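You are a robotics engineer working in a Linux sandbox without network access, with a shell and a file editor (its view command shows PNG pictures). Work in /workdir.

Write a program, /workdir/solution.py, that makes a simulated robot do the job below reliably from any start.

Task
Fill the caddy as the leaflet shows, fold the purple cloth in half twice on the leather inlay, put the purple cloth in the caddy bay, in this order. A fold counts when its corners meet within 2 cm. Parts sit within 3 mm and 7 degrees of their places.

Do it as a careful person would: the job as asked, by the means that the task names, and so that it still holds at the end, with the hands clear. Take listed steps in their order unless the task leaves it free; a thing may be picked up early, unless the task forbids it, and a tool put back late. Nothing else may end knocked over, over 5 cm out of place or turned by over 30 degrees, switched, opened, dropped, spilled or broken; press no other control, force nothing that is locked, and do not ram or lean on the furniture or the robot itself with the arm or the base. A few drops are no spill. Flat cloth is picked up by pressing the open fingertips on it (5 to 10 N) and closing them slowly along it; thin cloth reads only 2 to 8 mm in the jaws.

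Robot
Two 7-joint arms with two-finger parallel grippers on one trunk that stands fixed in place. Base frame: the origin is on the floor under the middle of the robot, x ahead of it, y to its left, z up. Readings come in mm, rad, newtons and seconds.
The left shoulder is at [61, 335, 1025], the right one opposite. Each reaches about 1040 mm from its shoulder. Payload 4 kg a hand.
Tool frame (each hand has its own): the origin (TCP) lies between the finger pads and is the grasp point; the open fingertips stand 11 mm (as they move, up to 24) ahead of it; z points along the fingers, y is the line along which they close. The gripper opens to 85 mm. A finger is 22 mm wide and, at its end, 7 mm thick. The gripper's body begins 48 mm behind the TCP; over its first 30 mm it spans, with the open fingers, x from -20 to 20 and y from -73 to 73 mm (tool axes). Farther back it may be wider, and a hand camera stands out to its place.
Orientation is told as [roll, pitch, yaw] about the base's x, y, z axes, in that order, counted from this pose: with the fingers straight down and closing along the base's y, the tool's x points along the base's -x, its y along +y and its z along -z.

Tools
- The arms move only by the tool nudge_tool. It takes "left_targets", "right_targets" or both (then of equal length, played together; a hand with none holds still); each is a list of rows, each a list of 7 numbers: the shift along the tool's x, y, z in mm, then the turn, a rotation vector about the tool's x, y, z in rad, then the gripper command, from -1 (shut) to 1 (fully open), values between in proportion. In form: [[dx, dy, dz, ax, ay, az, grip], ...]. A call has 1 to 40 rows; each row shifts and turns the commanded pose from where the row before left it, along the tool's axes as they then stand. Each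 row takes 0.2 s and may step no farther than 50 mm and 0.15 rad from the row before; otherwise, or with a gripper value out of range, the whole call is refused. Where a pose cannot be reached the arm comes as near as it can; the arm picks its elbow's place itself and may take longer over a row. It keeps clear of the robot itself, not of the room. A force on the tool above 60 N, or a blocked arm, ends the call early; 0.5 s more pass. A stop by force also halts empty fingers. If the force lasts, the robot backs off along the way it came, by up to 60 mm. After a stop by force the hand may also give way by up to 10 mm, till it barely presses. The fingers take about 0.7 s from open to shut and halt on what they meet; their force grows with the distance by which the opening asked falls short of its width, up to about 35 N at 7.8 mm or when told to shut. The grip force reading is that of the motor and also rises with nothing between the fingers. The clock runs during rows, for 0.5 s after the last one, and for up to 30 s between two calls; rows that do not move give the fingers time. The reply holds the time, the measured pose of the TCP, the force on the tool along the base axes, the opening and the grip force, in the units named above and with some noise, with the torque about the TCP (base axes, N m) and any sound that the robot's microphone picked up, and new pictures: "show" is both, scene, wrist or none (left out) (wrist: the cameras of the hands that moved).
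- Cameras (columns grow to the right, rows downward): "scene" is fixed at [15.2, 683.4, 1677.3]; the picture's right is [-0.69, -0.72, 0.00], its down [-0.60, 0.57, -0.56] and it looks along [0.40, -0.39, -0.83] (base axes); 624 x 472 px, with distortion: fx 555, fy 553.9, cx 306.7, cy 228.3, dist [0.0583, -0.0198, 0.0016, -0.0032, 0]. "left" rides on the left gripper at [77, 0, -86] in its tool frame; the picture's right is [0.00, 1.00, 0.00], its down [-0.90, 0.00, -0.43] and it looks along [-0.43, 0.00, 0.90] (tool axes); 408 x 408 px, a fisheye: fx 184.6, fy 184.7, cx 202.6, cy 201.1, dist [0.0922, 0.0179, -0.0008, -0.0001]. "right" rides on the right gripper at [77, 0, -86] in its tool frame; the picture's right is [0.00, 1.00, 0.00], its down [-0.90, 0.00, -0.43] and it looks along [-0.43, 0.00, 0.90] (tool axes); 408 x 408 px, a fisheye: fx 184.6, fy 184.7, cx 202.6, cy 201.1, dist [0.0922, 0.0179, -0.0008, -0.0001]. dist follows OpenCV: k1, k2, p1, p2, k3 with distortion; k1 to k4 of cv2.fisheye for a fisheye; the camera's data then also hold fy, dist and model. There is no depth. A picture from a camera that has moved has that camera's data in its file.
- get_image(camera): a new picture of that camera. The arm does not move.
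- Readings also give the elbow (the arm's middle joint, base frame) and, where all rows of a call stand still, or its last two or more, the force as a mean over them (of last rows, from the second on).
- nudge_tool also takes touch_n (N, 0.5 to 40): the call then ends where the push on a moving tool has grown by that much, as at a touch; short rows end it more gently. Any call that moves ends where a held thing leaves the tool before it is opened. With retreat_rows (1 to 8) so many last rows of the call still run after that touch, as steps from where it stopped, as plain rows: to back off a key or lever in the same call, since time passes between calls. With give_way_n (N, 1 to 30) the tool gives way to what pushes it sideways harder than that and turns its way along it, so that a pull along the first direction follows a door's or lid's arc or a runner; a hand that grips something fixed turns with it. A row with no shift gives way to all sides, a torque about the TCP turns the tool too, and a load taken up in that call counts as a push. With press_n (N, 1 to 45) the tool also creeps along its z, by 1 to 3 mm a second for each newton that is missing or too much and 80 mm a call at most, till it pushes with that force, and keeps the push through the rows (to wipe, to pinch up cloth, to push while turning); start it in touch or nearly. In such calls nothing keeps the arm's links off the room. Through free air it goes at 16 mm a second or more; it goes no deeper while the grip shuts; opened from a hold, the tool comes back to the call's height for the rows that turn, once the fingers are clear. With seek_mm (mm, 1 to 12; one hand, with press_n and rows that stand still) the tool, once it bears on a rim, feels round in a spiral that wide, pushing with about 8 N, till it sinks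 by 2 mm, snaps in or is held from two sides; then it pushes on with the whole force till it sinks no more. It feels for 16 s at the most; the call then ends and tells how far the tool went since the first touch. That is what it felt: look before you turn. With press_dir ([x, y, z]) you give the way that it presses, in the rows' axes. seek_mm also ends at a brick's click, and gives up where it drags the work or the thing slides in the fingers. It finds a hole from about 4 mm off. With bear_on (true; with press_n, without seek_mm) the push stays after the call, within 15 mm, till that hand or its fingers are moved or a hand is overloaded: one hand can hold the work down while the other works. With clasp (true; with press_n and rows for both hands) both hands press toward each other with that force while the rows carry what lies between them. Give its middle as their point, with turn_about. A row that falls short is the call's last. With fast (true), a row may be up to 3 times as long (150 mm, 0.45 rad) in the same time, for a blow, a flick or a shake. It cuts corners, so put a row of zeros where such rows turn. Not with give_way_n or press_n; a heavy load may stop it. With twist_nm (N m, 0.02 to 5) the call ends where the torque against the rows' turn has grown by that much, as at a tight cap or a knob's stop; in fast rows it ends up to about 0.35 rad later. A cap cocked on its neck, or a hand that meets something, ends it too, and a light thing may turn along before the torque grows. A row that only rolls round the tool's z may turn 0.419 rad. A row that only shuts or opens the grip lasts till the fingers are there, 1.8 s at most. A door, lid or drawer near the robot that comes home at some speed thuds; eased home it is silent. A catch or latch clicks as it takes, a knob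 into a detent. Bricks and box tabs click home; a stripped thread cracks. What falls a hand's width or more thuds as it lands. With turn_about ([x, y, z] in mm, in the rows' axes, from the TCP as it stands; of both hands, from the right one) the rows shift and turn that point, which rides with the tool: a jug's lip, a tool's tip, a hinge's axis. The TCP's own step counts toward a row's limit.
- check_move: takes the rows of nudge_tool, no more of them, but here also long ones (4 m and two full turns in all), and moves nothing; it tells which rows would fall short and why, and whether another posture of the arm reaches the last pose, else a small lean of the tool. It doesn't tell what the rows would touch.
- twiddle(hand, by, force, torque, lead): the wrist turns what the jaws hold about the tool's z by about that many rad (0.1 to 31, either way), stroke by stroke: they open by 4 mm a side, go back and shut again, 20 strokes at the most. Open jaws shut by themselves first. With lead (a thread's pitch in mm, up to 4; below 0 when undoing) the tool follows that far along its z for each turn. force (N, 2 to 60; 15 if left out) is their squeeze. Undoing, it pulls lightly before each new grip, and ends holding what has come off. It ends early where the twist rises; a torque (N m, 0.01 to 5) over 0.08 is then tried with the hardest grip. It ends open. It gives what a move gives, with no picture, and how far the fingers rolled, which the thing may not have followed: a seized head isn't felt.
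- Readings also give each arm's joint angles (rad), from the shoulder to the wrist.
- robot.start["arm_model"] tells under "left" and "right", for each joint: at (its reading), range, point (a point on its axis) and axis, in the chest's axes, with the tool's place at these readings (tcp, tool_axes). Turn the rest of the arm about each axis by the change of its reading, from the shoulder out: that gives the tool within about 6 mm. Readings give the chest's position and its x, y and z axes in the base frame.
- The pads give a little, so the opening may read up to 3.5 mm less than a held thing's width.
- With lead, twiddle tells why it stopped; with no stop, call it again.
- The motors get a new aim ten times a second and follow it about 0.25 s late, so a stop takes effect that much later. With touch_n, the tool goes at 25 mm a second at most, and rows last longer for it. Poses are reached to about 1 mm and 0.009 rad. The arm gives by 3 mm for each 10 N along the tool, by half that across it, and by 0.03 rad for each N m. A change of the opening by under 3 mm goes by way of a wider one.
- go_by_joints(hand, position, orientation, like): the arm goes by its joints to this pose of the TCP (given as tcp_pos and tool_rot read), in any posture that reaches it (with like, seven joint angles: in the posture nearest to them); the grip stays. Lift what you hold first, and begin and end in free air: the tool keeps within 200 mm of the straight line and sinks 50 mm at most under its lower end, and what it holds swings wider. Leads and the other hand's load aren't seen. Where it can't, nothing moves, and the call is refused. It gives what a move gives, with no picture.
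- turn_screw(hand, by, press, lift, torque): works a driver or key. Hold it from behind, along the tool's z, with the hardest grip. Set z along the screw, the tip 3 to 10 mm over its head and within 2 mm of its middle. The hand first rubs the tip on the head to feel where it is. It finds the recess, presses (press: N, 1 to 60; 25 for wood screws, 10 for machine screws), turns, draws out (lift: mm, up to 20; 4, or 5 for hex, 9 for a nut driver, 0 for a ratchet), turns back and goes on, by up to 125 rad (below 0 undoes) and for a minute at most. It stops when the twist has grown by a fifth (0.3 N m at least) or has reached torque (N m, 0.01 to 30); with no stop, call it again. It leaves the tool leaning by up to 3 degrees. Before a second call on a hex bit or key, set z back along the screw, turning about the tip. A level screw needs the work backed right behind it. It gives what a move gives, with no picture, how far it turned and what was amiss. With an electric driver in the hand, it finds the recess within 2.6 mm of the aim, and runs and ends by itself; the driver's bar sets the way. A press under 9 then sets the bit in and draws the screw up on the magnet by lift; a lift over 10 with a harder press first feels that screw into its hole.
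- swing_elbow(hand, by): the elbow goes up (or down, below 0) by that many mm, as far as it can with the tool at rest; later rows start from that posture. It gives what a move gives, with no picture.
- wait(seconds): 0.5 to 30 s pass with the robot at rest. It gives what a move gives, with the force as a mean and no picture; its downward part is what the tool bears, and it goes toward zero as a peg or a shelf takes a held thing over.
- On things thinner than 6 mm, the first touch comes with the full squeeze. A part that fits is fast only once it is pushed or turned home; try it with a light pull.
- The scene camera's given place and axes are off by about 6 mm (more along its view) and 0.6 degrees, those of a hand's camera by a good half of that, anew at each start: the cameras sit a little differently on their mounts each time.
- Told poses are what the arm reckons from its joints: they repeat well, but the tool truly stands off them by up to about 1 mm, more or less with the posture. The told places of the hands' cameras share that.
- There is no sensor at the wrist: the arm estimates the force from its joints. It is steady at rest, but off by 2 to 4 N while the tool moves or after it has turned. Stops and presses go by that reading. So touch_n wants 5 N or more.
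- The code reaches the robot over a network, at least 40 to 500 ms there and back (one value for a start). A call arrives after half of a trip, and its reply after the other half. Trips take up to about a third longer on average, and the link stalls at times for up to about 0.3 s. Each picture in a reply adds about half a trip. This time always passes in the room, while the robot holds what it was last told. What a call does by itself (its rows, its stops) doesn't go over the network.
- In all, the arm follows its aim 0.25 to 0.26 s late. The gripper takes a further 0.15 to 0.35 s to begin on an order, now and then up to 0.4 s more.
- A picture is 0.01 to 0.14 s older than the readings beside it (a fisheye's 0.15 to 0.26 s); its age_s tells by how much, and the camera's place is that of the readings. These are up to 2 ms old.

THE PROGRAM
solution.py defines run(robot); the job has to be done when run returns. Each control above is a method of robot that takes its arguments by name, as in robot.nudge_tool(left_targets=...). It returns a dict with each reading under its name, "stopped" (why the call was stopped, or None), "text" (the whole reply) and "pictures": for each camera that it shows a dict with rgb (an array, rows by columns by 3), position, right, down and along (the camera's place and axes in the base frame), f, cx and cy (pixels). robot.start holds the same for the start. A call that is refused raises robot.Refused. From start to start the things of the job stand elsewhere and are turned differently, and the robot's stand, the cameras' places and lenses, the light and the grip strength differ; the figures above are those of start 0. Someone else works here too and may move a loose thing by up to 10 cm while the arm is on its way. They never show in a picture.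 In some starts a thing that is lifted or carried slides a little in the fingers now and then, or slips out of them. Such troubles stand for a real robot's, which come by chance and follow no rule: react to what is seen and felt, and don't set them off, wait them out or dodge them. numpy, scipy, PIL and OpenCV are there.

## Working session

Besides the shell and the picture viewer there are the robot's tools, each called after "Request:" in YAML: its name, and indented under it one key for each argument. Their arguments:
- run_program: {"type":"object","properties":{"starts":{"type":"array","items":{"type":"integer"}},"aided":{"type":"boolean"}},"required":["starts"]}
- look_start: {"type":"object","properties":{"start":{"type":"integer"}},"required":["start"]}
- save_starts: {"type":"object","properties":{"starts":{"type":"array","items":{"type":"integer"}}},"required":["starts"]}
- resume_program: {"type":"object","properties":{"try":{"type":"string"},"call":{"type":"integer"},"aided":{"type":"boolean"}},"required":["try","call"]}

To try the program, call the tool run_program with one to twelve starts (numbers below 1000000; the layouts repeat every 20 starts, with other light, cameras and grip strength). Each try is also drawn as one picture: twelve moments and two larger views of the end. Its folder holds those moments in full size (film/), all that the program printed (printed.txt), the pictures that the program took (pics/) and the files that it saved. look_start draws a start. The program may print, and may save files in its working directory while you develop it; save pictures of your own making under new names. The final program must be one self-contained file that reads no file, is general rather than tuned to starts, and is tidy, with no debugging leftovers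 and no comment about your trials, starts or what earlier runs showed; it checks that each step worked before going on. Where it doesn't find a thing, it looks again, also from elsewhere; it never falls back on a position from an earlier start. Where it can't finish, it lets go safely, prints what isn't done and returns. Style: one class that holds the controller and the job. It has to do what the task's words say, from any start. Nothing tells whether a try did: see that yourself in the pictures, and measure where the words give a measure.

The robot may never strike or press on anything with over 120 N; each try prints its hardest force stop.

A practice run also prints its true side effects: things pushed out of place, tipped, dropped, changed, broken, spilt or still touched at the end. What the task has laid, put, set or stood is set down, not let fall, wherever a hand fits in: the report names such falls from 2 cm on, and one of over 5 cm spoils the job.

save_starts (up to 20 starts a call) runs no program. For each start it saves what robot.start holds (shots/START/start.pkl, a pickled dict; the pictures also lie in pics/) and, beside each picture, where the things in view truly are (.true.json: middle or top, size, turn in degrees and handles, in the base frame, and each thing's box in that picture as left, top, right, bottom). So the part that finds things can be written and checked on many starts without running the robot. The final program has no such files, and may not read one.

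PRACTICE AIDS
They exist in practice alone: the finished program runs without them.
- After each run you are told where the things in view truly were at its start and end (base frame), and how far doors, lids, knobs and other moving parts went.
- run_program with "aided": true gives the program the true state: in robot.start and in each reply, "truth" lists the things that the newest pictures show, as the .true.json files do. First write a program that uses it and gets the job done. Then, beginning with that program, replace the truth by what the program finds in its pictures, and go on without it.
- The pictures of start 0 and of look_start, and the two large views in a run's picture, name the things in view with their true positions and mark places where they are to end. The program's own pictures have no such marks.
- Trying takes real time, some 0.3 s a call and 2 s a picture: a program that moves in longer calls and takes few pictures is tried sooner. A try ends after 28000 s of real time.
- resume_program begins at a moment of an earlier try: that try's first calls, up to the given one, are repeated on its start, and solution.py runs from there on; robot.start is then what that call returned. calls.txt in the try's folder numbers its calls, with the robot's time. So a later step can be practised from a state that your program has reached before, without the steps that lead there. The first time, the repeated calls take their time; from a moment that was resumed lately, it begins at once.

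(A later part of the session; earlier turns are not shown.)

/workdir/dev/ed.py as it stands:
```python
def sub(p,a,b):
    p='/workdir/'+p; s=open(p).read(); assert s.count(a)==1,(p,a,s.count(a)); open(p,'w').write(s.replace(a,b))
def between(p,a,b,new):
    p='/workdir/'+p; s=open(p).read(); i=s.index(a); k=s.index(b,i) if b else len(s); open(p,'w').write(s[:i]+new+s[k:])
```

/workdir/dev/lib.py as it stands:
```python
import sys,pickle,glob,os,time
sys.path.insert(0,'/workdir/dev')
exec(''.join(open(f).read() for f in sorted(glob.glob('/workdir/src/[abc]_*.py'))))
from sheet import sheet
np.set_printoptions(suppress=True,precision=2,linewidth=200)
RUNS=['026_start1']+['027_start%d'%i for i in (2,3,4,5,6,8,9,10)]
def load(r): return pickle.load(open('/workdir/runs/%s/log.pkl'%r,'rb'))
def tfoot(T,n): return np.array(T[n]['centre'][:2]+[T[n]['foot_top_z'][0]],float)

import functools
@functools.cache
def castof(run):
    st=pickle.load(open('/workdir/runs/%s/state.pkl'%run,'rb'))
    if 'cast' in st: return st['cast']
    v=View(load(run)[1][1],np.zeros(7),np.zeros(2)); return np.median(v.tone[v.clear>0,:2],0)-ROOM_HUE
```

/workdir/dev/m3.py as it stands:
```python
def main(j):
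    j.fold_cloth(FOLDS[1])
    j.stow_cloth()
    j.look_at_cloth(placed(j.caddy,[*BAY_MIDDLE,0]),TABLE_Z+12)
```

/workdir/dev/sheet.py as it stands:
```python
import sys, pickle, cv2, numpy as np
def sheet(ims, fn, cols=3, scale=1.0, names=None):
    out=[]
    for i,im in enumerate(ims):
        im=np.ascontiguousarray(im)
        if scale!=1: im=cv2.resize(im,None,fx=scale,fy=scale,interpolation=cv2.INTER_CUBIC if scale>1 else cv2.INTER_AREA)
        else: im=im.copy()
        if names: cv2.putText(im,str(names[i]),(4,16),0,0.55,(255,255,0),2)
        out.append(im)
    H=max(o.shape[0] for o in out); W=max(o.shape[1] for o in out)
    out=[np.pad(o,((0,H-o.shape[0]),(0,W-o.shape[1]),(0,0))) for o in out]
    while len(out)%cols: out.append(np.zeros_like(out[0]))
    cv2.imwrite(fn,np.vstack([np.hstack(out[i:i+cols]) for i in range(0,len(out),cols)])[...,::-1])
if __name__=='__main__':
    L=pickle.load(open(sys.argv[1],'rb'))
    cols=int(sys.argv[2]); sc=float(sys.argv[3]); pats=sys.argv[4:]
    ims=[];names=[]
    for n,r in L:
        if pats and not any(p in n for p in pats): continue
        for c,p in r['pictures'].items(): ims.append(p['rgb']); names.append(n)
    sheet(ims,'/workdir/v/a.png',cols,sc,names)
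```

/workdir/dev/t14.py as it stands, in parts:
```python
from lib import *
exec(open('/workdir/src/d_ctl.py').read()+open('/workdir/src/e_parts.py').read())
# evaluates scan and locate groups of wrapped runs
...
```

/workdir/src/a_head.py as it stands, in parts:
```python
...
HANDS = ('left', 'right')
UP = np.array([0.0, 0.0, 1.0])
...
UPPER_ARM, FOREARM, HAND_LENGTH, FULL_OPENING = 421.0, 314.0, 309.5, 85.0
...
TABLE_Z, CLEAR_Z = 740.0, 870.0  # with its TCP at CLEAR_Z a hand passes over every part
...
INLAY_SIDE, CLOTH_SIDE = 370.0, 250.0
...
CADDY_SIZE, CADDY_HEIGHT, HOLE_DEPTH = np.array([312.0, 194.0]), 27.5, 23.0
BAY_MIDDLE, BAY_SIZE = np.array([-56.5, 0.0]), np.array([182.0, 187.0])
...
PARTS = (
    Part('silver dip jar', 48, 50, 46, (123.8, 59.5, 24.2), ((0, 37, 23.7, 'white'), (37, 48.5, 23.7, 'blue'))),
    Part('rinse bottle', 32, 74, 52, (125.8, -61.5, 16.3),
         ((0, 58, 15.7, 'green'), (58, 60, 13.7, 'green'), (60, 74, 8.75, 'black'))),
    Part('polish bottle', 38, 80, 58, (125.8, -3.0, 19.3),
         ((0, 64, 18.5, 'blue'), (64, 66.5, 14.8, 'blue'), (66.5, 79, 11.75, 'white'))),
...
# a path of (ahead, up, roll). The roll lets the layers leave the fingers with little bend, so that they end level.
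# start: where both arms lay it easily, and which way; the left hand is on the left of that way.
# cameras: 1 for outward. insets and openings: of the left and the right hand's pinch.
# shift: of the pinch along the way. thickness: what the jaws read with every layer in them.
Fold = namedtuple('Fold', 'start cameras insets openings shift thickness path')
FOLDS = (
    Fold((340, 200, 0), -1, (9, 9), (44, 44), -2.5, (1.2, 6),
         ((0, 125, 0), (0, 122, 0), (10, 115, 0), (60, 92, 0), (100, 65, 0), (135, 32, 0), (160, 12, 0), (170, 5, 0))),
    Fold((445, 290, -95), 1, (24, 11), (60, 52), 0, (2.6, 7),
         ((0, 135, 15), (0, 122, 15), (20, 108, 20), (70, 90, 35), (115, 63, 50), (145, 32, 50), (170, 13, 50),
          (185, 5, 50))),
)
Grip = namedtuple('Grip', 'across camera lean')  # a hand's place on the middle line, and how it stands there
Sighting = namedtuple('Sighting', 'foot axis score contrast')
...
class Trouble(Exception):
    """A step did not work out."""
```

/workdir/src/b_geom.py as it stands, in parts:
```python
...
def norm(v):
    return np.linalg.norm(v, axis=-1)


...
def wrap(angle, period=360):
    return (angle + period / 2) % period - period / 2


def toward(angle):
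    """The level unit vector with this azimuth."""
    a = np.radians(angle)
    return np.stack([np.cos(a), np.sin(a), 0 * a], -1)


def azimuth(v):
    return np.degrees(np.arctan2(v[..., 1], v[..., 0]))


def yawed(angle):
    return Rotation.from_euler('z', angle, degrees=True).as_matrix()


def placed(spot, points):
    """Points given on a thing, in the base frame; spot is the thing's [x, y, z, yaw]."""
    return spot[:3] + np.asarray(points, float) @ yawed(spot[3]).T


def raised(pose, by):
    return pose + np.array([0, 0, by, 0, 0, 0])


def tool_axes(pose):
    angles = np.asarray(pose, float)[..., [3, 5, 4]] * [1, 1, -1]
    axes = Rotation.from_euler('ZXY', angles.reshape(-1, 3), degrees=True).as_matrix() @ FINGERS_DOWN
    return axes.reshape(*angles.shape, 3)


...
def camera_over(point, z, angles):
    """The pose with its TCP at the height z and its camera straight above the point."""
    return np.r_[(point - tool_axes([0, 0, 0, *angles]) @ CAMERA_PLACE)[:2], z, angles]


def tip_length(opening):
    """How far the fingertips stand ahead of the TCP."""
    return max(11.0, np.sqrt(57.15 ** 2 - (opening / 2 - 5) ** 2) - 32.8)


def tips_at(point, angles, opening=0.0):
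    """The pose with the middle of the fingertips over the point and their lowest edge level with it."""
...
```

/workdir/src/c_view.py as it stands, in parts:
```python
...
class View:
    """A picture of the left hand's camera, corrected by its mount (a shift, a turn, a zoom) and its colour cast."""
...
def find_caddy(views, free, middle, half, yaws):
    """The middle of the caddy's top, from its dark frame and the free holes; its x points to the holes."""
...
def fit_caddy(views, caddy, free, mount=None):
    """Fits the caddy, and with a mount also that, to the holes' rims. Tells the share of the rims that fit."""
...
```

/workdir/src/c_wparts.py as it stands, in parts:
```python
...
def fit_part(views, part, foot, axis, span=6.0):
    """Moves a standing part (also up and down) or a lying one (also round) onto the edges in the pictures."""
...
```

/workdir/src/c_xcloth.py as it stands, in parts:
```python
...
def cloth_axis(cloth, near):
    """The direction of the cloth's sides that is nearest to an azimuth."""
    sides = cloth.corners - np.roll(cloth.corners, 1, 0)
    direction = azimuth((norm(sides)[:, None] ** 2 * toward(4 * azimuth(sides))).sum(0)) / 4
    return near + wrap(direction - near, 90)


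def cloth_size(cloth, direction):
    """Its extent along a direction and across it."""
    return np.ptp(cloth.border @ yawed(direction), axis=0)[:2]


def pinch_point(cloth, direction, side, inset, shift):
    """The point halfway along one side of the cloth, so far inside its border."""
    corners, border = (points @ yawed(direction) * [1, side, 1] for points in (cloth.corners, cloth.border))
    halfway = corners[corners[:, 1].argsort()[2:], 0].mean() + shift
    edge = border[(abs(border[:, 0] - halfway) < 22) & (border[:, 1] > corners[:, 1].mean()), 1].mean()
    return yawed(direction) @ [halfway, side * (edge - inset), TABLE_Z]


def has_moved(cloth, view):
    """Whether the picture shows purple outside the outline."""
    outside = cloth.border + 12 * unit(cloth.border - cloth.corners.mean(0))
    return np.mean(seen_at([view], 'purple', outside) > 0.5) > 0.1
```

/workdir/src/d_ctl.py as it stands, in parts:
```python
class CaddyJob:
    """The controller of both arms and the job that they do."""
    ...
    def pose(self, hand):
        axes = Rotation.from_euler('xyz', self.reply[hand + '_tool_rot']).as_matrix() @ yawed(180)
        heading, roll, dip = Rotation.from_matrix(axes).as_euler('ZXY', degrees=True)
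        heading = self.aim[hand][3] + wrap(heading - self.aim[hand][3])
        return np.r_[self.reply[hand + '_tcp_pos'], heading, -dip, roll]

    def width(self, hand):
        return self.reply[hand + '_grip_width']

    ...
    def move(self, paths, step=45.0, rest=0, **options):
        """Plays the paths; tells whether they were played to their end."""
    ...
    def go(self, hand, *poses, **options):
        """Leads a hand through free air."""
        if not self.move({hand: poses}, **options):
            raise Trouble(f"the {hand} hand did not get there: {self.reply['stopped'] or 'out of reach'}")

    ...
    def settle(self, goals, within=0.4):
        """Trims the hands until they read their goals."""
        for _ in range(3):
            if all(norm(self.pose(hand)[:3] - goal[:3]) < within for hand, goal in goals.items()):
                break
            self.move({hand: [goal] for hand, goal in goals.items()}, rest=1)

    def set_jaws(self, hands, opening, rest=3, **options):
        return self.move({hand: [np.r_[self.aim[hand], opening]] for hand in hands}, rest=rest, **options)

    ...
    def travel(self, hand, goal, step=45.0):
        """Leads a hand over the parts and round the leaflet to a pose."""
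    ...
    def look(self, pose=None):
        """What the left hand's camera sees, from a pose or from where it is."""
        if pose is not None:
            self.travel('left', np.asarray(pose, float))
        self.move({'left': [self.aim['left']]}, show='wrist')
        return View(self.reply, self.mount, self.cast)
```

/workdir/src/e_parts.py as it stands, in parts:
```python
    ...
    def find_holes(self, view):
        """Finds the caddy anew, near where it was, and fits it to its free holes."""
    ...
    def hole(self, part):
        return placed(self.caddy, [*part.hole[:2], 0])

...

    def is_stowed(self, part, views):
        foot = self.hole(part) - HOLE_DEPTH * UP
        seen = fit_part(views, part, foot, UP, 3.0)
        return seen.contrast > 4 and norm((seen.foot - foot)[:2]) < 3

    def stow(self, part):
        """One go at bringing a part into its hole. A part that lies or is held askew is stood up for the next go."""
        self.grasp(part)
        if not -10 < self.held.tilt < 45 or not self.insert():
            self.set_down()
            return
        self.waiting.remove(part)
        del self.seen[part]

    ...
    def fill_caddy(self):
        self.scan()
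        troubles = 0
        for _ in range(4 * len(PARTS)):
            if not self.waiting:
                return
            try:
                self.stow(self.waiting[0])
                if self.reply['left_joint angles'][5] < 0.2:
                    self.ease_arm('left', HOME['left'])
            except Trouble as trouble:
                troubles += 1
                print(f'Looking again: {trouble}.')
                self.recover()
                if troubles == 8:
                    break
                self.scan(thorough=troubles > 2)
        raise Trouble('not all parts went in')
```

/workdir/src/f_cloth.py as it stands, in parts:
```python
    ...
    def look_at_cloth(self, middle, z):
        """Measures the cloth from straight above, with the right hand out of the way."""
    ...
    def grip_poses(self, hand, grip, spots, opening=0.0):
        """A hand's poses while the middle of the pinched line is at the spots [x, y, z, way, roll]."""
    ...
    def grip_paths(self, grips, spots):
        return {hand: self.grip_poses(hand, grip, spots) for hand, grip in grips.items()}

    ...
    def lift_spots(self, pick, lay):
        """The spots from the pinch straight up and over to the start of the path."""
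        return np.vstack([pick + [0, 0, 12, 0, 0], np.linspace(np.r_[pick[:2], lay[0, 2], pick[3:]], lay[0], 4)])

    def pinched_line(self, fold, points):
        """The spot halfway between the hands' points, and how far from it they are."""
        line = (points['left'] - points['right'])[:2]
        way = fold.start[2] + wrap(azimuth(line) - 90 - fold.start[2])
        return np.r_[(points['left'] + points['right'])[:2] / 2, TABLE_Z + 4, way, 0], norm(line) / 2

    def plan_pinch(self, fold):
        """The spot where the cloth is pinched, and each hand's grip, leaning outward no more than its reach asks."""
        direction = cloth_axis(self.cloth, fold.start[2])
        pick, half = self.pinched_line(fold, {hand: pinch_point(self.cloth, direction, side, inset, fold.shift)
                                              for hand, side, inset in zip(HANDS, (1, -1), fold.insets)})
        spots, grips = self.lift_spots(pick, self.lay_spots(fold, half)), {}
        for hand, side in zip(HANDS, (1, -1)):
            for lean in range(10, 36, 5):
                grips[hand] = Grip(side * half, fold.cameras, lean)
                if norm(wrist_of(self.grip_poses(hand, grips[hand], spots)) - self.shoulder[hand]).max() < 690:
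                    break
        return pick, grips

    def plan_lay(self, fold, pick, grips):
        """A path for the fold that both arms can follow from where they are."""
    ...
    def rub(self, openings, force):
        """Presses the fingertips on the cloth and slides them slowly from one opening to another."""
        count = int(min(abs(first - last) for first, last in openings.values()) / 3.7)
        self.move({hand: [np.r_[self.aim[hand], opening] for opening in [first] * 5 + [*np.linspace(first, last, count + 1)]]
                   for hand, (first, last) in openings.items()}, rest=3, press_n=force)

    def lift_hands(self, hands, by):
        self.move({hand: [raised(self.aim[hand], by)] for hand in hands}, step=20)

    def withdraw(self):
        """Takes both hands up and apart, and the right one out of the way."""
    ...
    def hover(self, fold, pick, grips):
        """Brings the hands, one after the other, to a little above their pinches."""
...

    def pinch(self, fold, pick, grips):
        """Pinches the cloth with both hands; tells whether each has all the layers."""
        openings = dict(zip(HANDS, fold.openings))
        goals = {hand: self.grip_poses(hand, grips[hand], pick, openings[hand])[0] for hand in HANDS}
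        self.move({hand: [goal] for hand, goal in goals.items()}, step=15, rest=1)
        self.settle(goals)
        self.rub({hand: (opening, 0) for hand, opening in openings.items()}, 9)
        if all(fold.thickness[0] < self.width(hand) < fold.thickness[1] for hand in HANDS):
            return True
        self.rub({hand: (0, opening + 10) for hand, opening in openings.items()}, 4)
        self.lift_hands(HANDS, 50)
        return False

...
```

View /workdir/v/a.png

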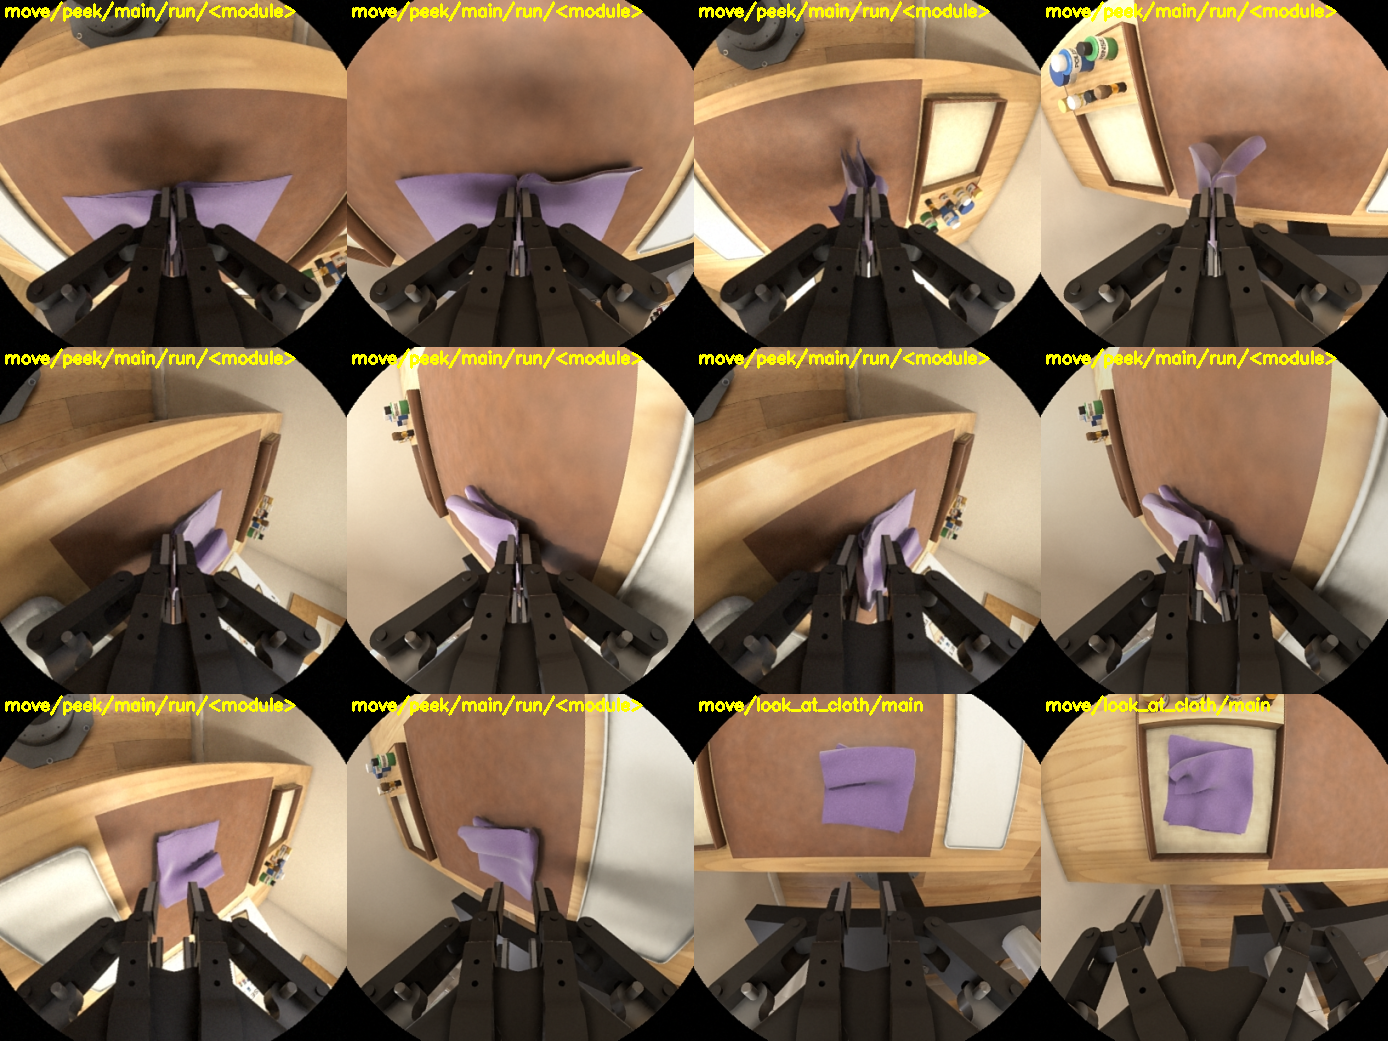

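```bash
cd /workdir/dev; cat > t25.py <<'P'
from lib import *
for run in ['033_start133','033_start138','033_start139','033_start140','033_start147','031_start134','031_start136','031_start137']:
    L=load(run); st=pickle.load(open('/workdir/runs/%s/state.pkl'%run,'rb'))
    v=View(L[-2][1],st['mount'],castof(run)); cad=st['caddy']; out=[]
    for p in PARTS:
        foot=placed(cad,[*p.hole[:2],-HOLE_DEPTH]); s=fit_part([v],p,foot,UP,3.0)
        out.append('%s %.2f/%.0f e%.1f sh%.2f'%(p.name[:3],s.score,s.contrast,norm((s.foot-foot)[:2]),fit_caddy([v],cad,[p])[2]))
    sp,sc=find_caddy([v],[],cad,130,cad[3]+np.arange(-45,46,2.0))
    print(run,' | '.join(out),sp-cad,'%.2f'%sc)
P
python t25.py; cat ../src/c_wparts.py
```

```text
033_start133 sil 0.21/7 e1.5 sh0.42 | rin 0.12/8 e2.1 sh0.56 | pol 0.22/8 e1.1 sh0.47 | rou 0.55/8 e5.7 sh0.47 | wax 0.22/7 e3.3 sh0.42 | swa 0.41/10 e1.3 sh0.08 | dus 0.30/9 e0.9 sh0.61 [ 2.  2.  0. -1.] 0.55
033_start138 sil 0.27/8 e1.2 sh0.42 | rin 0.26/9 e1.6 sh0.58 | pol 0.26/8 e1.0 sh0.53 | rou 0.61/9 e5.9 sh0.33 | wax 0.24/9 e0.8 sh0.47 | swa 0.96/10 e1.6 sh0.06 | dus 0.37/9 e0.7 sh0.64 [ 2.  2.  0. -1.] 0.57
033_start139 sil 0.21/7 e3.6 sh0.28 | rin 0.18/7 e4.8 sh0.53 | pol 0.16/7 e3.2 sh0.42 | rou 0.35/8 e4.7 sh0.42 | wax 0.22/8 e3.4 sh0.42 | swa 0.37/9 e3.3 sh0.08 | dus 0.44/8 e4.8 sh0.58 [ 5. -1.  0.  1.] 0.51
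033_start140 sil 0.24/7 e2.5 sh0.39 | rin 0.25/7 e0.9 sh0.53 | pol 0.36/8 e1.7 sh0.42 | rou 0.14/7 e3.5 sh0.17 | wax 0.37/7 e1.8 sh0.42 | swa 0.94/9 e2.2 sh0.00 | dus 0.25/7 e0.3 sh0.61 [ 2.  2.  0. -1.] 0.57
033_start147 sil 0.27/8 e1.3 sh0.36 | rin 0.21/8 e1.1 sh0.58 | pol 0.28/8 e0.8 sh0.47 | rou 0.19/8 e5.8 sh0.11 | wax 0.18/8 e0.9 sh0.47 | swa 0.44/9 e2.9 sh0.11 | dus 0.46/9 e1.4 sh0.58 [ 2.  2.  0. -1.] 0.56
031_start134 sil 0.41/8 e1.4 sh0.36 | rin 0.18/8 e0.4 sh0.56 | pol 0.19/8 e0.6 sh0.36 | rou 0.19/8 e5.9 sh0.33 | wax 0.23/7 e2.9 sh0.39 | swa 1.09/10 e2.2 sh0.11 | dus 0.38/8 e0.7 sh0.56 [ 5.  2.  0. -1.] 0.54
031_start136 sil 0.33/7 e1.2 sh0.39 | rin 0.14/7 e1.6 sh0.42 | pol 0.20/7 e0.7 sh0.42 | rou 0.51/8 e5.3 sh0.36 | wax 0.42/7 e3.1 sh0.36 | swa 0.50/9 e1.5 sh0.06 | dus 0.34/8 e0.7 sh0.61 [ 2.  2.  0. -1.] 0.56
031_start137 sil 0.28/8 e1.9 sh0.33 | rin 0.14/8 e1.5 sh0.47 | pol 0.16/8 e1.2 sh0.44 | rou 0.62/8 e5.8 sh0.33 | wax 0.30/8 e4.4 sh0.61 | swa 0.61/9 e2.0 sh0.11 | dus 0.34/9 e0.3 sh0.61 [ 5.  2.  0. -1.] 0.54


# ---------------------------------------------------------------- the parts

def middle_of(part, sighting):
    return sighting.foot + sighting.axis * part.height / 2


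def likeness(views, part, feet, axis):
    """How well the pictures show all the part's colours with the part at each of the feet."""
    body, top = part.bands[0], part.bands[-1]
    spots = [(height, *body[2:]) for height in np.linspace(5, body[1] - LABEL_DEPTH, 3)] + [(top[1], 0, top[3])]
    spots += [(low + (high - low) * share, radius, name)
              for low, high, radius, name in part.bands if name != body[3] for share in (0.4, 0.7)]
    heights, radii, names = map(np.array, zip(*spots))
    kinds, groups = [list(COLOURS).index(name) for name in names], np.unique(names)[:, None] == names
    total, weights = 0.15, 1.0
    for view in views:
        sight = view.place - feet - axis * part.height / 2
        outward = unit(sight - (sight @ axis)[:, None] * axis)
        normals = np.where(radii[:, None] > 0, outward[:, None], axis)
        points = feet[:, None] + heights[:, None] * axis + radii[:, None] * normals
        column, row = np.moveaxis(np.clip(np.rint(view.project(points)), 0, len(view.clear) - 1).astype(int), -1, 0)
        weight = view.clear[row, column] * ramp((normals * unit(view.place - points)).sum(-1), 0.1, 0.4)
        weight *= np.minimum(400 / norm(sight), 1.5)[:, None] ** 2
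        total, weights = total + groups @ (weight * view.colours[row, column, kinds]).T, weights + groups @ weight.T
    return np.prod(total / weights, axis=0) ** (1 / len(groups))


def first_hit(bands, eye, rays):
    """For rays from the eye, in the part's frame: the band that each meets (-1 for none) and how far off."""
    low, high, radius = (np.array([band[i] for band in bands])[:, None] for i in range(3))
    flat, inward = (rays[:, :2] ** 2).sum(1) + 1e-12, -rays[:, :2] @ eye[:2]
    square = inward ** 2 - flat * (eye[:2] @ eye[:2] - radius ** 2)
    root, ends = np.sqrt(np.maximum(square, 0)), (np.array([low, high]) - eye[2]) / (rays[:, 2] + 1e-12)
    near, far = np.maximum((inward - root) / flat, ends.min(0)), np.minimum((inward + root) / flat, ends.max(0))
    near = np.where((square > 0) & (near < far), near, np.inf)
    return np.where(np.isfinite(near.min(0)), near.argmin(0), -1), near.min(0)


def outline(part, foot, axis, place):
    """The points where a camera at the place sees the part's colour change, and the way across each edge."""
    outward = unit(np.cross(axis, np.cross(place - foot, axis)))
    frame = np.array([outward, np.cross(axis, outward), axis])
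    eye, points, tangents = frame @ (place - foot), [], []
    for low, high, radius, _ in part.bands:
        ring = toward(np.arange(0, 360, 115 / radius))
        points += [radius * ring + low * UP, radius * ring + high * UP]
        tangents += [np.cross(UP, ring)] * 2
        if eye[0] > radius:
            heights = np.arange(low + 1, high, 2 * norm(eye) / eye[0])[:, None]
            for side in (-1, 1):
                points.append(radius * toward(side * np.degrees(np.arccos(radius / eye[0]))) + heights * UP)
                tangents.append(np.ones_like(heights) * UP)
    points = np.vstack(points)
    across = unit(np.cross(points - eye, np.vstack(tangents)))
    names = np.array([band[3] for band in part.bands] + ['none'])
    one, other = (names[first_hit(part.bands, eye, unit(points + d * across - eye))[0]] for d in (-0.4, 0.4))
    keep = (one != other) & (first_hit(part.bands, eye, unit(points - eye))[1] > norm(points - eye) - 1)
    return foot + points[keep] @ frame, across[keep] @ frame


def fit_part(views, part, foot, axis, span=6.0):
    """Moves a standing part (also up and down) or a lying one (also round) onto the edges in the pictures."""
    lying, middle = axis[2] < 0.5, foot + axis * part.height / 2
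    edges = []
    for view in views:
        points, across = outline(part, foot, axis, view.place)
        pixels = view.project(points)
        clear = sample(cv2.erode(view.clear, np.ones((7, 7))), pixels) > 0.99
        if clear.sum() > 12:
            edges.append((view, points[clear] - middle, unit(view.project(points + 0.1 * across) - pixels)[clear]))

    def contrast(shifts, turn=0.0):
        total = 0.0
        for view, points, across in edges:
            pixels = view.project(middle + shifts[..., None, :] + points @ yawed(turn).T)
            total += np.sqrt(norm(sample(view.rgb, pixels + across) - sample(view.rgb, pixels - across)) + 4).mean(-1)
        return total / len(edges)

    def moved(change):
        return (change * [1, 1, 0], change[2]) if lying else (change, 0.0)

    if not edges:
        return Sighting(foot, axis, 0.0, 0.0)
    shifts = level_grid(np.zeros(3), span, 1.5).reshape(-1, 3)
    first = shifts[((contrast(shifts) - 2) * np.sqrt(likeness(views, part, foot + shifts, axis))).argmax()]
    best = minimize(lambda change: (0.002 if lying else 0.015) * change[2] ** 2 - contrast(*moved(change)), first, method='Nelder-Mead',
                    options=dict(initial_simplex=np.vstack([first, first + np.diag([0.8, 0.8, 2])]), xatol=0.05))
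    shift, turn = moved(best.x)
    axis = yawed(turn) @ axis
    foot = middle + shift - axis * part.height / 2
    return Sighting(foot, axis, likeness(views, part, foot[None], axis)[0] * (-best.fun - 3) / 4, -best.fun)


def sightings(views, part, grid, allowed, lying=False, count=4):
    """The most likely places of a part on the allowed points of a grid, each fitted to the pictures."""
    axes = toward(np.arange(0, 360, 15.0)) if lying else [UP]
    feet = np.array([grid + lying * (UP * part.width / 2 - axis * part.height / 2) for axis in axes])
    radius = round((part.width / 2 + 16) / norm(grid[1, 0] - grid[0, 0]))
    ring = cv2.circle(np.zeros((2 * radius + 1,) * 2, np.uint8), (radius, radius), radius, 1)
    scores = np.zeros(feet.shape[:-1], np.float32)
    for score, starts, axis in zip(scores, feet, axes):
        score[allowed] = likeness(views, part, starts[allowed], axis)
        score -= 0.6 * cv2.dilate(score, ring)
    found = []
    for _ in range(count):
        best = np.unravel_index(scores.argmax(), scores.shape)
        found.append(fit_part(views, part, feet[best], axes[best[0]], 12.0))
        scores[:, norm(grid - grid[best[1:]]) < 25] = -1
    return sorted(found, key=lambda sighting: -sighting.score)
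```

```bash
cd /workdir/dev; cat > t25.py <<'P'
from lib import *
for run in ['033_start133','033_start138','033_start139','033_start140','033_start147','031_start134']:
    L=load(run); st=pickle.load(open('/workdir/runs/%s/state.pkl'%run,'rb'))
    k=[i for i,(n,r) in enumerate(L) if 'survey' in n][-2]
    v=View(L[k][1],st['mount'],castof(run)); cad=st['caddy']; out=[]
    for p in PARTS:
        foot=placed(cad,[*p.hole[:2],-HOLE_DEPTH]); s=fit_part([v],p,foot,UP,3.0)
        out.append('%s %.2f/%.0f sh%.2f'%(p.name[:3],s.score,s.contrast,fit_caddy([v],cad,[p])[2]))
    print(run,' | '.join(out))
P
python t25.py
```

```text
033_start133 sil 0.05/8 sh1.00 | rin 0.03/6 sh1.00 | pol 0.28/7 sh1.00 | rou 0.04/7 sh1.00 | wax 0.22/8 sh1.00 | swa 0.10/8 sh1.00 | dus 0.06/6 sh1.00
033_start138 sil 0.07/9 sh1.00 | rin 0.03/6 sh1.00 | pol 0.30/7 sh1.00 | rou 0.04/8 sh1.00 | wax 0.25/9 sh1.00 | swa 0.12/9 sh1.00 | dus 0.05/6 sh1.00
033_start139 sil 0.06/7 sh1.00 | rin 0.03/7 sh1.00 | pol 0.28/7 sh1.00 | rou 0.04/7 sh1.00 | wax 0.25/9 sh1.00 | swa 0.11/8 sh1.00 | dus 0.08/6 sh1.00
033_start140 sil 0.05/8 sh1.00 | rin 0.08/6 sh1.00 | pol 0.23/7 sh1.00 | rou 0.04/7 sh1.00 | wax 0.33/9 sh1.00 | swa 0.13/8 sh1.00 | dus 0.09/6 sh1.00
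033_start147 sil 0.06/9 sh1.00 | rin 0.08/6 sh1.00 | pol 0.29/7 sh1.00 | rou 0.04/8 sh1.00 | wax 0.28/9 sh1.00 | swa 0.15/9 sh1.00 | dus 0.08/6 sh1.00
031_start134 sil 0.08/7 sh1.00 | rin 0.04/6 sh1.00 | pol 0.23/7 sh1.00 | rou 0.03/7 sh1.00 | wax 0.28/9 sh1.00 | swa 0.14/8 sh1.00 | dus 0.08/6 sh1.00
```

```bash
cd /workdir/dev; python - <<'P'
from ed import *
between('src/e_parts.py',"    def is_stowed(","    def stow(",'''    def check_caddy(self):
        """Puts each part whose hole shows empty back among the waiting ones."""
        view = self.look(camera_over(placed(self.caddy, [20, 0, 0]), CLEAR_Z + 30, [0, 15, 0]))
        self.waiting = [part for part in PARTS if fit_caddy([view], self.caddy, [part])[2] > 0.85]
        if self.waiting:
            raise Trouble(f'the {self.waiting[0].name} is not in its hole')

''')
sub('src/e_parts.py',"""            if not self.waiting:
                return
            try:
                self.stow(self.waiting[0])""","""            try:
                if not self.waiting:
                    return self.check_caddy()
                self.stow(self.waiting[0])""")
between('src/c_xcloth.py',"def pinch_point(","def has_moved(",'''def pinch_points(cloth, fold):
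    """Each hand's point on the line that halves the cloth's open sides at a right angle."""
    corners = cloth.corners[(cloth.corners @ toward(cloth_axis(cloth, fold.start[2]) + 90)).argsort()[::-1]]
    sides = np.array([pair[(pair @ toward(fold.start[2])).argsort()] for pair in (corners[:2], corners[2:])])
    back, front = np.average(sides, 0, fold.open_sides)
    axes = yawed(azimuth(front - back))
    middle = (front + back) / 2 + fold.shift * axes[:, 0]
    border = (cloth.border - middle) @ axes
    across = border[abs(border[:, 0]) < 22, 1]
    return {hand: middle + (across[side * across > side * across.mean()].mean() - side * inset) * axes[:, 1]
            for hand, side, inset in zip(HANDS, (1, -1), fold.insets)}


''')
between('src/a_head.py',"# start: where both","Grip = ",'''# start: where both arms lay it easily, and which way; the left hand is on the left of that way.
# cameras: 1 for outward. open_sides, insets and openings: at the left and the right hand's pinch.
# shift: of the pinches along the way. size: of the folded cloth, along the way and across it.
Fold = namedtuple('Fold', 'start cameras open_sides insets openings shift size path')
FOLDS = (
    Fold((340, 200, 0), -1, (1, 1), (9, 9), (44, 44), -2.5, (CLOTH_SIDE / 2, CLOTH_SIDE),
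         ((0, 125, 0), (0, 122, 0), (10, 115, 0), (60, 92, 0), (100, 65, 0), (135, 32, 0), (160, 12, 0), (170, 5, 0))),
    Fold((445, 290, -95), 1, (0, 1), (24, 11), (60, 52), 0, (CLOTH_SIDE / 2, CLOTH_SIDE / 2),
         ((0, 135, 15), (0, 122, 15), (20, 108, 20), (70, 90, 35), (115, 63, 50), (145, 32, 50), (170, 13, 50),
          (185, 5, 50))),
)
''')
sub('src/f_cloth.py',"""        direction = cloth_axis(self.cloth, fold.start[2])
        pick, half = self.pinched_line(fold, {hand: pinch_point(self.cloth, direction, side, inset, fold.shift)
                                              for hand, side, inset in zip(HANDS, (1, -1), fold.insets)})
""","""        pick, half = self.pinched_line(fold, pinch_points(self.cloth, fold))
""")
between('src/f_cloth.py',"    def pinch(self",None,'''    def has_cloth(self, hands, most=8.0):
        return all(0.7 < self.width(hand) < most for hand in hands)

    def pinch(self, fold, pick, grips):
        """Pinches the cloth with both hands; tells whether it sits flat in both."""
        openings = dict(zip(HANDS, fold.openings))
        goals = {hand: self.grip_poses(hand, grips[hand], pick, openings[hand])[0] for hand in HANDS}
        self.move({hand: [goal] for hand, goal in goals.items()}, step=15, rest=1)
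        self.settle(goals)
        self.rub({hand: (opening, 0) for hand, opening in openings.items()}, 9)
        if self.has_cloth(HANDS):
            return True
        self.rub({hand: (0, opening + 10) for hand, opening in openings.items()}, 4)
        self.lift_hands(HANDS, 50)
        return False

    def lay(self, fold, grips, lay):
        """Lifts the pinched cloth, lays it down double and lets go."""
        tips = {hand: self.pose(hand)[:3] + tip_length(0) * tool_axes(self.pose(hand))[:, 2] for hand in HANDS}
        pick, half = self.pinched_line(fold, tips)
        grips = {hand: grip._replace(across=np.sign(grip.across) * (half - 0.5)) for hand, grip in grips.items()}
        for spots, rest in ((self.lift_spots(pick, lay), 2), (lay[1:], 0)):
            if not self.move(self.grip_paths(grips, spots), step=15, rest=rest) or not self.has_cloth(HANDS):
                raise Trouble('the cloth was not laid down')
        self.set_jaws(HANDS, 24)
        slant = np.sin(np.radians(lay[-1, 4])) * toward(lay[-1, 3])
        away = [lay[-1] + [*(ahead * slant + up * UP), 0, -up * lay[-1, 4] / 250] for ahead, up in ((32, 25), (52, 70))]
        self.move(self.grip_paths(grips, away), step=12)

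    def check_size(self, size, way):
        if abs(cloth_size(self.cloth, cloth_axis(self.cloth, way)) - size).max() > 30:
            raise Trouble('the cloth does not lie folded in half')

    def fold_cloth(self, fold):
        for _ in range(5):
            self.look_at_cloth(self.cloth and self.cloth.corners.mean(0), TABLE_Z + 3)
            pick, grips = self.plan_pinch(fold)
            self.hover(fold, pick, grips)
            lay = self.plan_lay(fold, pick, grips)
            if not has_moved(self.cloth, self.look()) and self.pinch(fold, pick, grips):
                break
            self.withdraw()
        else:
            raise Trouble('the fingers do not get hold of the cloth')
        self.lay(fold, grips, lay)
        self.withdraw()
        self.look_at_cloth(lay[-1, :3] - 48 * toward(lay[-1, 3]), TABLE_Z + 5)
        self.check_size(fold.size, lay[-1, 3])

    # ------------------------------------------------------------ the cloth into the bay

    def lies_in_bay(self):
        return (abs(((self.cloth.border - self.caddy[:3]) @ yawed(self.caddy[3]))[:, :2] - BAY_MIDDLE) < BAY_SIZE / 2).all()

    def carry_cloth(self):
        """Pinches the folded cloth in its middle, across its last fold, and sets it down in the bay."""
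        heading = cloth_axis(self.cloth, FOLDS[-1].start[2] + 90)
        goal = tips_at(np.r_[self.cloth.corners.mean(0)[:2], TABLE_Z + 8], [heading, 0, 0], 80)
        self.travel('left', np.r_[raised(goal, 60), 80])
        if has_moved(self.cloth, self.look()):
            return
        self.go('left', goal, step=15, rest=1)
        self.rub({'left': (80, 0)}, 9)
        if self.has_cloth(['left'], 20):
            self.lift_hands(['left'], 130)
            bay = placed(self.caddy, [*BAY_MIDDLE, -HOLE_DEPTH])
            goal = tips_at(bay + 11 * UP, [heading + wrap(self.caddy[3] - heading, 90), 0, 0])
            self.go('left', np.r_[goal[:2], self.aim['left'][2], goal[3:]], step=20, rest=2)
            self.go('left', goal, step=12)
        self.rub({'left': (0, 80)}, 5)
        self.lift_hands(['left'], 100)

    def stow_cloth(self):
        for _ in range(4):
            self.find_holes(self.look(camera_over(placed(self.caddy, [20, 0, 0]), CLEAR_Z + 30, [0, 15, 0])))
            self.carry_cloth()
            self.look_at_cloth(self.aim['left'][:3], TABLE_Z + 10)
            if self.lies_in_bay():
                return self.check_size(FOLDS[-1].size, 0)
        raise Trouble('the cloth is not in the bay')

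    # ------------------------------------------------------------ the whole job

    def let_go(self):
        """Sets down what the hands still hold and takes them up."""
        holding = [hand for hand in HANDS if self.opening[hand] == 0 and self.width(hand) > 0.7]
        if holding:
            self.move({hand: [raised(self.aim[hand], TABLE_Z + 25 - self.aim[hand][2])] for hand in holding},
                      step=10, touch_n=6)
            self.set_jaws(holding, min(FULL_OPENING, 25 + max(map(self.width, holding))))
        self.move({hand: [raised(self.aim[hand], max(0, CLEAR_Z + 30 - self.aim[hand][2]))] for hand in HANDS}, step=25)

    def work(self):
        steps = [('find the inlay and the caddy', self.survey), ('fill the caddy', self.fill_caddy),
                 ('fold the cloth once', lambda: self.fold_cloth(FOLDS[0])),
                 ('fold it again', lambda: self.fold_cloth(FOLDS[1])), ('put it in the bay', self.stow_cloth)]
        try:
            while steps:
                steps[0][1]()
                del steps[0]
            print('The caddy is filled and the folded cloth lies in its bay.')
        except (Trouble, self.robot.Refused) as trouble:
            print(f"Stopped: {trouble}. Not done: {'; '.join(name for name, _ in steps)}.")
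        self.let_go()


def run(robot):
    CaddyJob(robot).work()
''')
open('/workdir/dev/m0.py','w').write('def main(j): j.work()\n')
open('/workdir/dev/m3.py','w').write('''def main(j):
    j.fold_cloth(FOLDS[1])
    j.stow_cloth()
''')
P
cd ..; ./mk.sh m0
```

```text
(no output)
```

Request:
run_program:
  starts: [155,153,159,152]
  aided: true

```text
start 155: the program ran to its end; ended at 816 s after 345 calls; force stops 0; side effects: none; picture: runs/040_start155/film.png
truly, at the start (base frame, mm): silver dip jar middle [502.0, 5.0, 769.0], turned 61.0 degrees; polish bottle middle [650.0, 26.0, 784.0], turned 7.0 degrees; rinse bottle middle [617.0, 127.0, 777.0], turned -65.0 degrees; rouge stick middle [482.0, -117.0, 769.0], turned -63.0 degrees; swab tube middle [736.0, 159.0, 772.0], turned -126.0 degrees; wax stick middle [383.0, -112.0, 770.0], turned -124.0 degrees; dusting brush middle [826.0, -25.0, 776.0], turned -106.0 degrees; purple cloth middle [571.0, 279.0, 740.0], its own corners [[443.0, 409.0, 741.0], [439.0, 160.0, 741.0], [692.0, 153.0, 741.0], [696.0, 402.0, 742.0]], 100% lying open; leather inlay top [570.0, 280.0, 740.0], turned -90.0 degrees; caddy bay top [508.0, 570.0, 745.0], turned -90.0 degrees; caddy middle [565.0, 570.0, 754.0], turned -90.0 degrees
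truly, at the end (base frame, mm): silver dip jar middle [688.0, 638.0, 770.0], turned 59.0 degrees; polish bottle middle [690.0, 573.0, 785.0], turned 72.0 degrees; rinse bottle middle [690.0, 515.0, 782.0], turned -60.0 degrees; rouge stick middle [630.0, 641.0, 774.0], turned -73.0 degrees; swab tube middle [630.0, 594.0, 777.0], turned -167.0 degrees; wax stick middle [631.0, 548.0, 775.0], turned -95.0 degrees; dusting brush middle [630.0, 506.0, 781.0], turned -61.0 degrees; purple cloth middle [510.0, 572.0, 760.0], its own corners [[447.0, 638.0, 746.0], [448.0, 536.0, 746.0], [458.0, 520.0, 746.0], [500.0, 631.0, 746.0]], 22% lying open; leather inlay top [570.0, 280.0, 740.0], turned -90.0 degrees; caddy bay top [508.0, 574.0, 745.0], turned -89.0 degrees; caddy middle [564.0, 575.0, 754.0], turned -89.0 degrees
Looking again: the polish bottle is not in the fingers.
Looking again: the left hand did not get there: stopped in row 2 (left hand): the held thing left the tool; the commanded pose is now the measured one.
The caddy is filled and the folded cloth lies in its bay.

start 153: the program ran to its end; ended at 537 s after 237 calls; force stops 0; side effects: none; picture: runs/040_start153/film.png
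truly, at the start (base frame, mm): silver dip jar middle [680.0, -125.0, 769.0], turned -64.0 degrees; polish bottle middle [631.0, 55.0, 781.0], turned 125.0 degrees; rinse bottle middle [483.0, -107.0, 781.0], turned -26.0 degrees; rouge stick middle [540.0, 14.0, 770.0], turned -177.0 degrees; swab tube middle [478.0, -269.0, 772.0], turned -116.0 degrees; wax stick middle [524.0, -43.0, 770.0], turned -87.0 degrees; dusting brush middle [588.0, -163.0, 780.0], turned 57.0 degrees; purple cloth middle [572.0, 129.0, 740.0], its own corners [[444.0, 259.0, 741.0], [439.0, 10.0, 741.0], [692.0, 3.0, 741.0], [696.0, 252.0, 742.0]], 100% lying open; leather inlay top [570.0, 130.0, 740.0], turned -90.0 degrees; caddy bay top [508.0, 420.0, 745.0], turned -90.0 degrees; caddy middle [565.0, 420.0, 754.0], turned -90.0 degrees; grey goods tray middle [565.0, -145.0, 745.0], turned -90.0 degrees; silver care set leaflet middle [897.0, 182.0, 873.0], turned -75.0 degrees
truly, at the end (base frame, mm): silver dip jar middle [689.0, 481.0, 770.0], turned -29.0 degrees; polish bottle middle [692.0, 417.0, 785.0], turned 68.0 degrees; rinse bottle middle [691.0, 358.0, 782.0], turned -37.0 degrees; rouge stick middle [630.0, 486.0, 774.0], turned 127.0 degrees; swab tube middle [631.0, 439.0, 777.0], turned -141.0 degrees; wax stick middle [631.0, 393.0, 775.0], turned -56.0 degrees; dusting brush middle [630.0, 350.0, 781.0], turned 26.0 degrees; purple cloth middle [510.0, 422.0, 754.0], its own corners [[453.0, 480.0, 755.0], [438.0, 370.0, 747.0], [438.0, 371.0, 746.0], [494.0, 474.0, 746.0]], 26% lying open; leather inlay top [570.0, 130.0, 740.0], turned -90.0 degrees; caddy bay top [508.0, 420.0, 745.0], turned -90.0 degrees; caddy middle [565.0, 420.0, 754.0], turned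 -90.0 degrees
The caddy is filled and the folded cloth lies in its bay.

start 159: the program ran to its end; ended at 495 s after 236 calls; force stops 0; side effects: none; picture: runs/040_start159/film.png
truly, at the start (base frame, mm): silver dip jar middle [360.0, -97.0, 769.0], turned -25.0 degrees; polish bottle middle [574.0, -7.0, 780.0], turned -80.0 degrees; rinse bottle middle [409.0, 58.0, 778.0], turned 100.0 degrees; rouge stick middle [506.0, 36.0, 770.0], turned 169.0 degrees; swab tube middle [417.0, -243.0, 772.0], turned -116.0 degrees; wax stick middle [484.0, -121.0, 774.0], turned 159.0 degrees; dusting brush middle [380.0, -19.0, 776.0], turned 82.0 degrees; purple cloth middle [427.0, 141.0, 740.0], its own corners [[263.0, 223.0, 741.0], [341.0, -14.0, 741.0], [581.0, 62.0, 741.0], [504.0, 298.0, 742.0]], 100% lying open; leather inlay top [420.0, 180.0, 740.0], turned -90.0 degrees; caddy bay top [359.0, 470.0, 745.0], turned -90.0 degrees; grey goods tray middle [415.0, -95.0, 745.0], turned -90.0 degrees; caddy middle [415.0, 470.0, 754.0], turned -90.0 degrees; silver care set leaflet middle [732.0, 180.0, 873.0], turned -85.0 degrees
truly, at the end (base frame, mm): silver dip jar middle [539.0, 530.0, 770.0], turned -23.0 degrees; polish bottle middle [541.0, 467.0, 785.0], turned -136.0 degrees; rinse bottle middle [541.0, 408.0, 782.0], turned 103.0 degrees; rouge stick middle [481.0, 537.0, 774.0], turned 168.0 degrees; swab tube middle [481.0, 488.0, 777.0], turned -142.0 degrees; wax stick middle [481.0, 443.0, 775.0], turned 179.0 degrees; dusting brush middle [482.0, 400.0, 781.0], turned 154.0 degrees; purple cloth middle [354.0, 466.0, 755.0], its own corners [[297.0, 501.0, 748.0], [298.0, 517.0, 746.0], [293.0,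 518.0, 747.0], [304.0, 494.0, 748.0]], 23% lying open; leather inlay top [420.0, 180.0, 740.0], turned -90.0 degrees; caddy bay top [359.0, 470.0, 745.0], turned -90.0 degrees; caddy middle [415.0, 470.0, 754.0], turned -90.0 degrees
The caddy is filled and the folded cloth lies in its bay.

start 152: the program ran to its end; ended at 660 s after 279 calls; force stops 0; side effects: none; picture: runs/040_start152/film.png
truly, at the start (base frame, mm): silver dip jar middle [344.0, 19.0, 766.0], turned -78.0 degrees; polish bottle middle [434.0, -270.0, 780.0], turned -139.0 degrees; rinse bottle middle [335.0, -274.0, 777.0], turned 49.0 degrees; rouge stick middle [345.0, -133.0, 773.0], turned -102.0 degrees; swab tube middle [592.0, -123.0, 772.0], turned 78.0 degrees; wax stick middle [577.0, 53.0, 770.0], turned -25.0 degrees; dusting brush middle [447.0, -137.0, 780.0], turned 149.0 degrees; purple cloth middle [434.0, 98.0, 740.0], its own corners [[315.0, 236.0, 741.0], [295.0, -12.0, 741.0], [546.0, -36.0, 741.0], [566.0, 213.0, 742.0]], 100% lying open; leather inlay top [420.0, 130.0, 740.0], turned -90.0 degrees; caddy bay top [358.0, 420.0, 745.0], turned -90.0 degrees; grey goods tray middle [415.0, -145.0, 745.0], turned -90.0 degrees; caddy middle [415.0, 420.0, 754.0], turned -90.0 degrees; silver care set leaflet middle [738.0, 167.0, 873.0], turned -96.0 degrees
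truly, at the end (base frame, mm): silver dip jar middle [539.0, 480.0, 770.0], turned -73.0 degrees; polish bottle middle [541.0, 417.0, 785.0], turned -177.0 degrees; rinse bottle middle [540.0, 357.0, 782.0], turned 27.0 degrees; rouge stick middle [482.0, 487.0, 774.0], turned -84.0 degrees; swab tube middle [480.0, 439.0, 777.0], turned 27.0 degrees; wax stick middle [481.0, 393.0, 775.0], turned -4.0 degrees; dusting brush middle [480.0, 352.0, 781.0], turned -144.0 degrees; purple cloth middle [363.0, 395.0, 765.0], its own corners [[309.0, 445.0, 746.0], [369.0, 366.0, 745.0], [335.0, 424.0, 746.0], [322.0, 437.0, 746.0]], 16% lying open; leather inlay top [420.0, 130.0, 740.0], turned -90.0 degrees; caddy bay top [358.0, 420.0, 745.0], turned -90.0 degrees; caddy middle [415.0, 420.0, 754.0], turned -90.0 degrees
Stopped: the cloth does not lie folded in half. Not done: put it in the bay.
```

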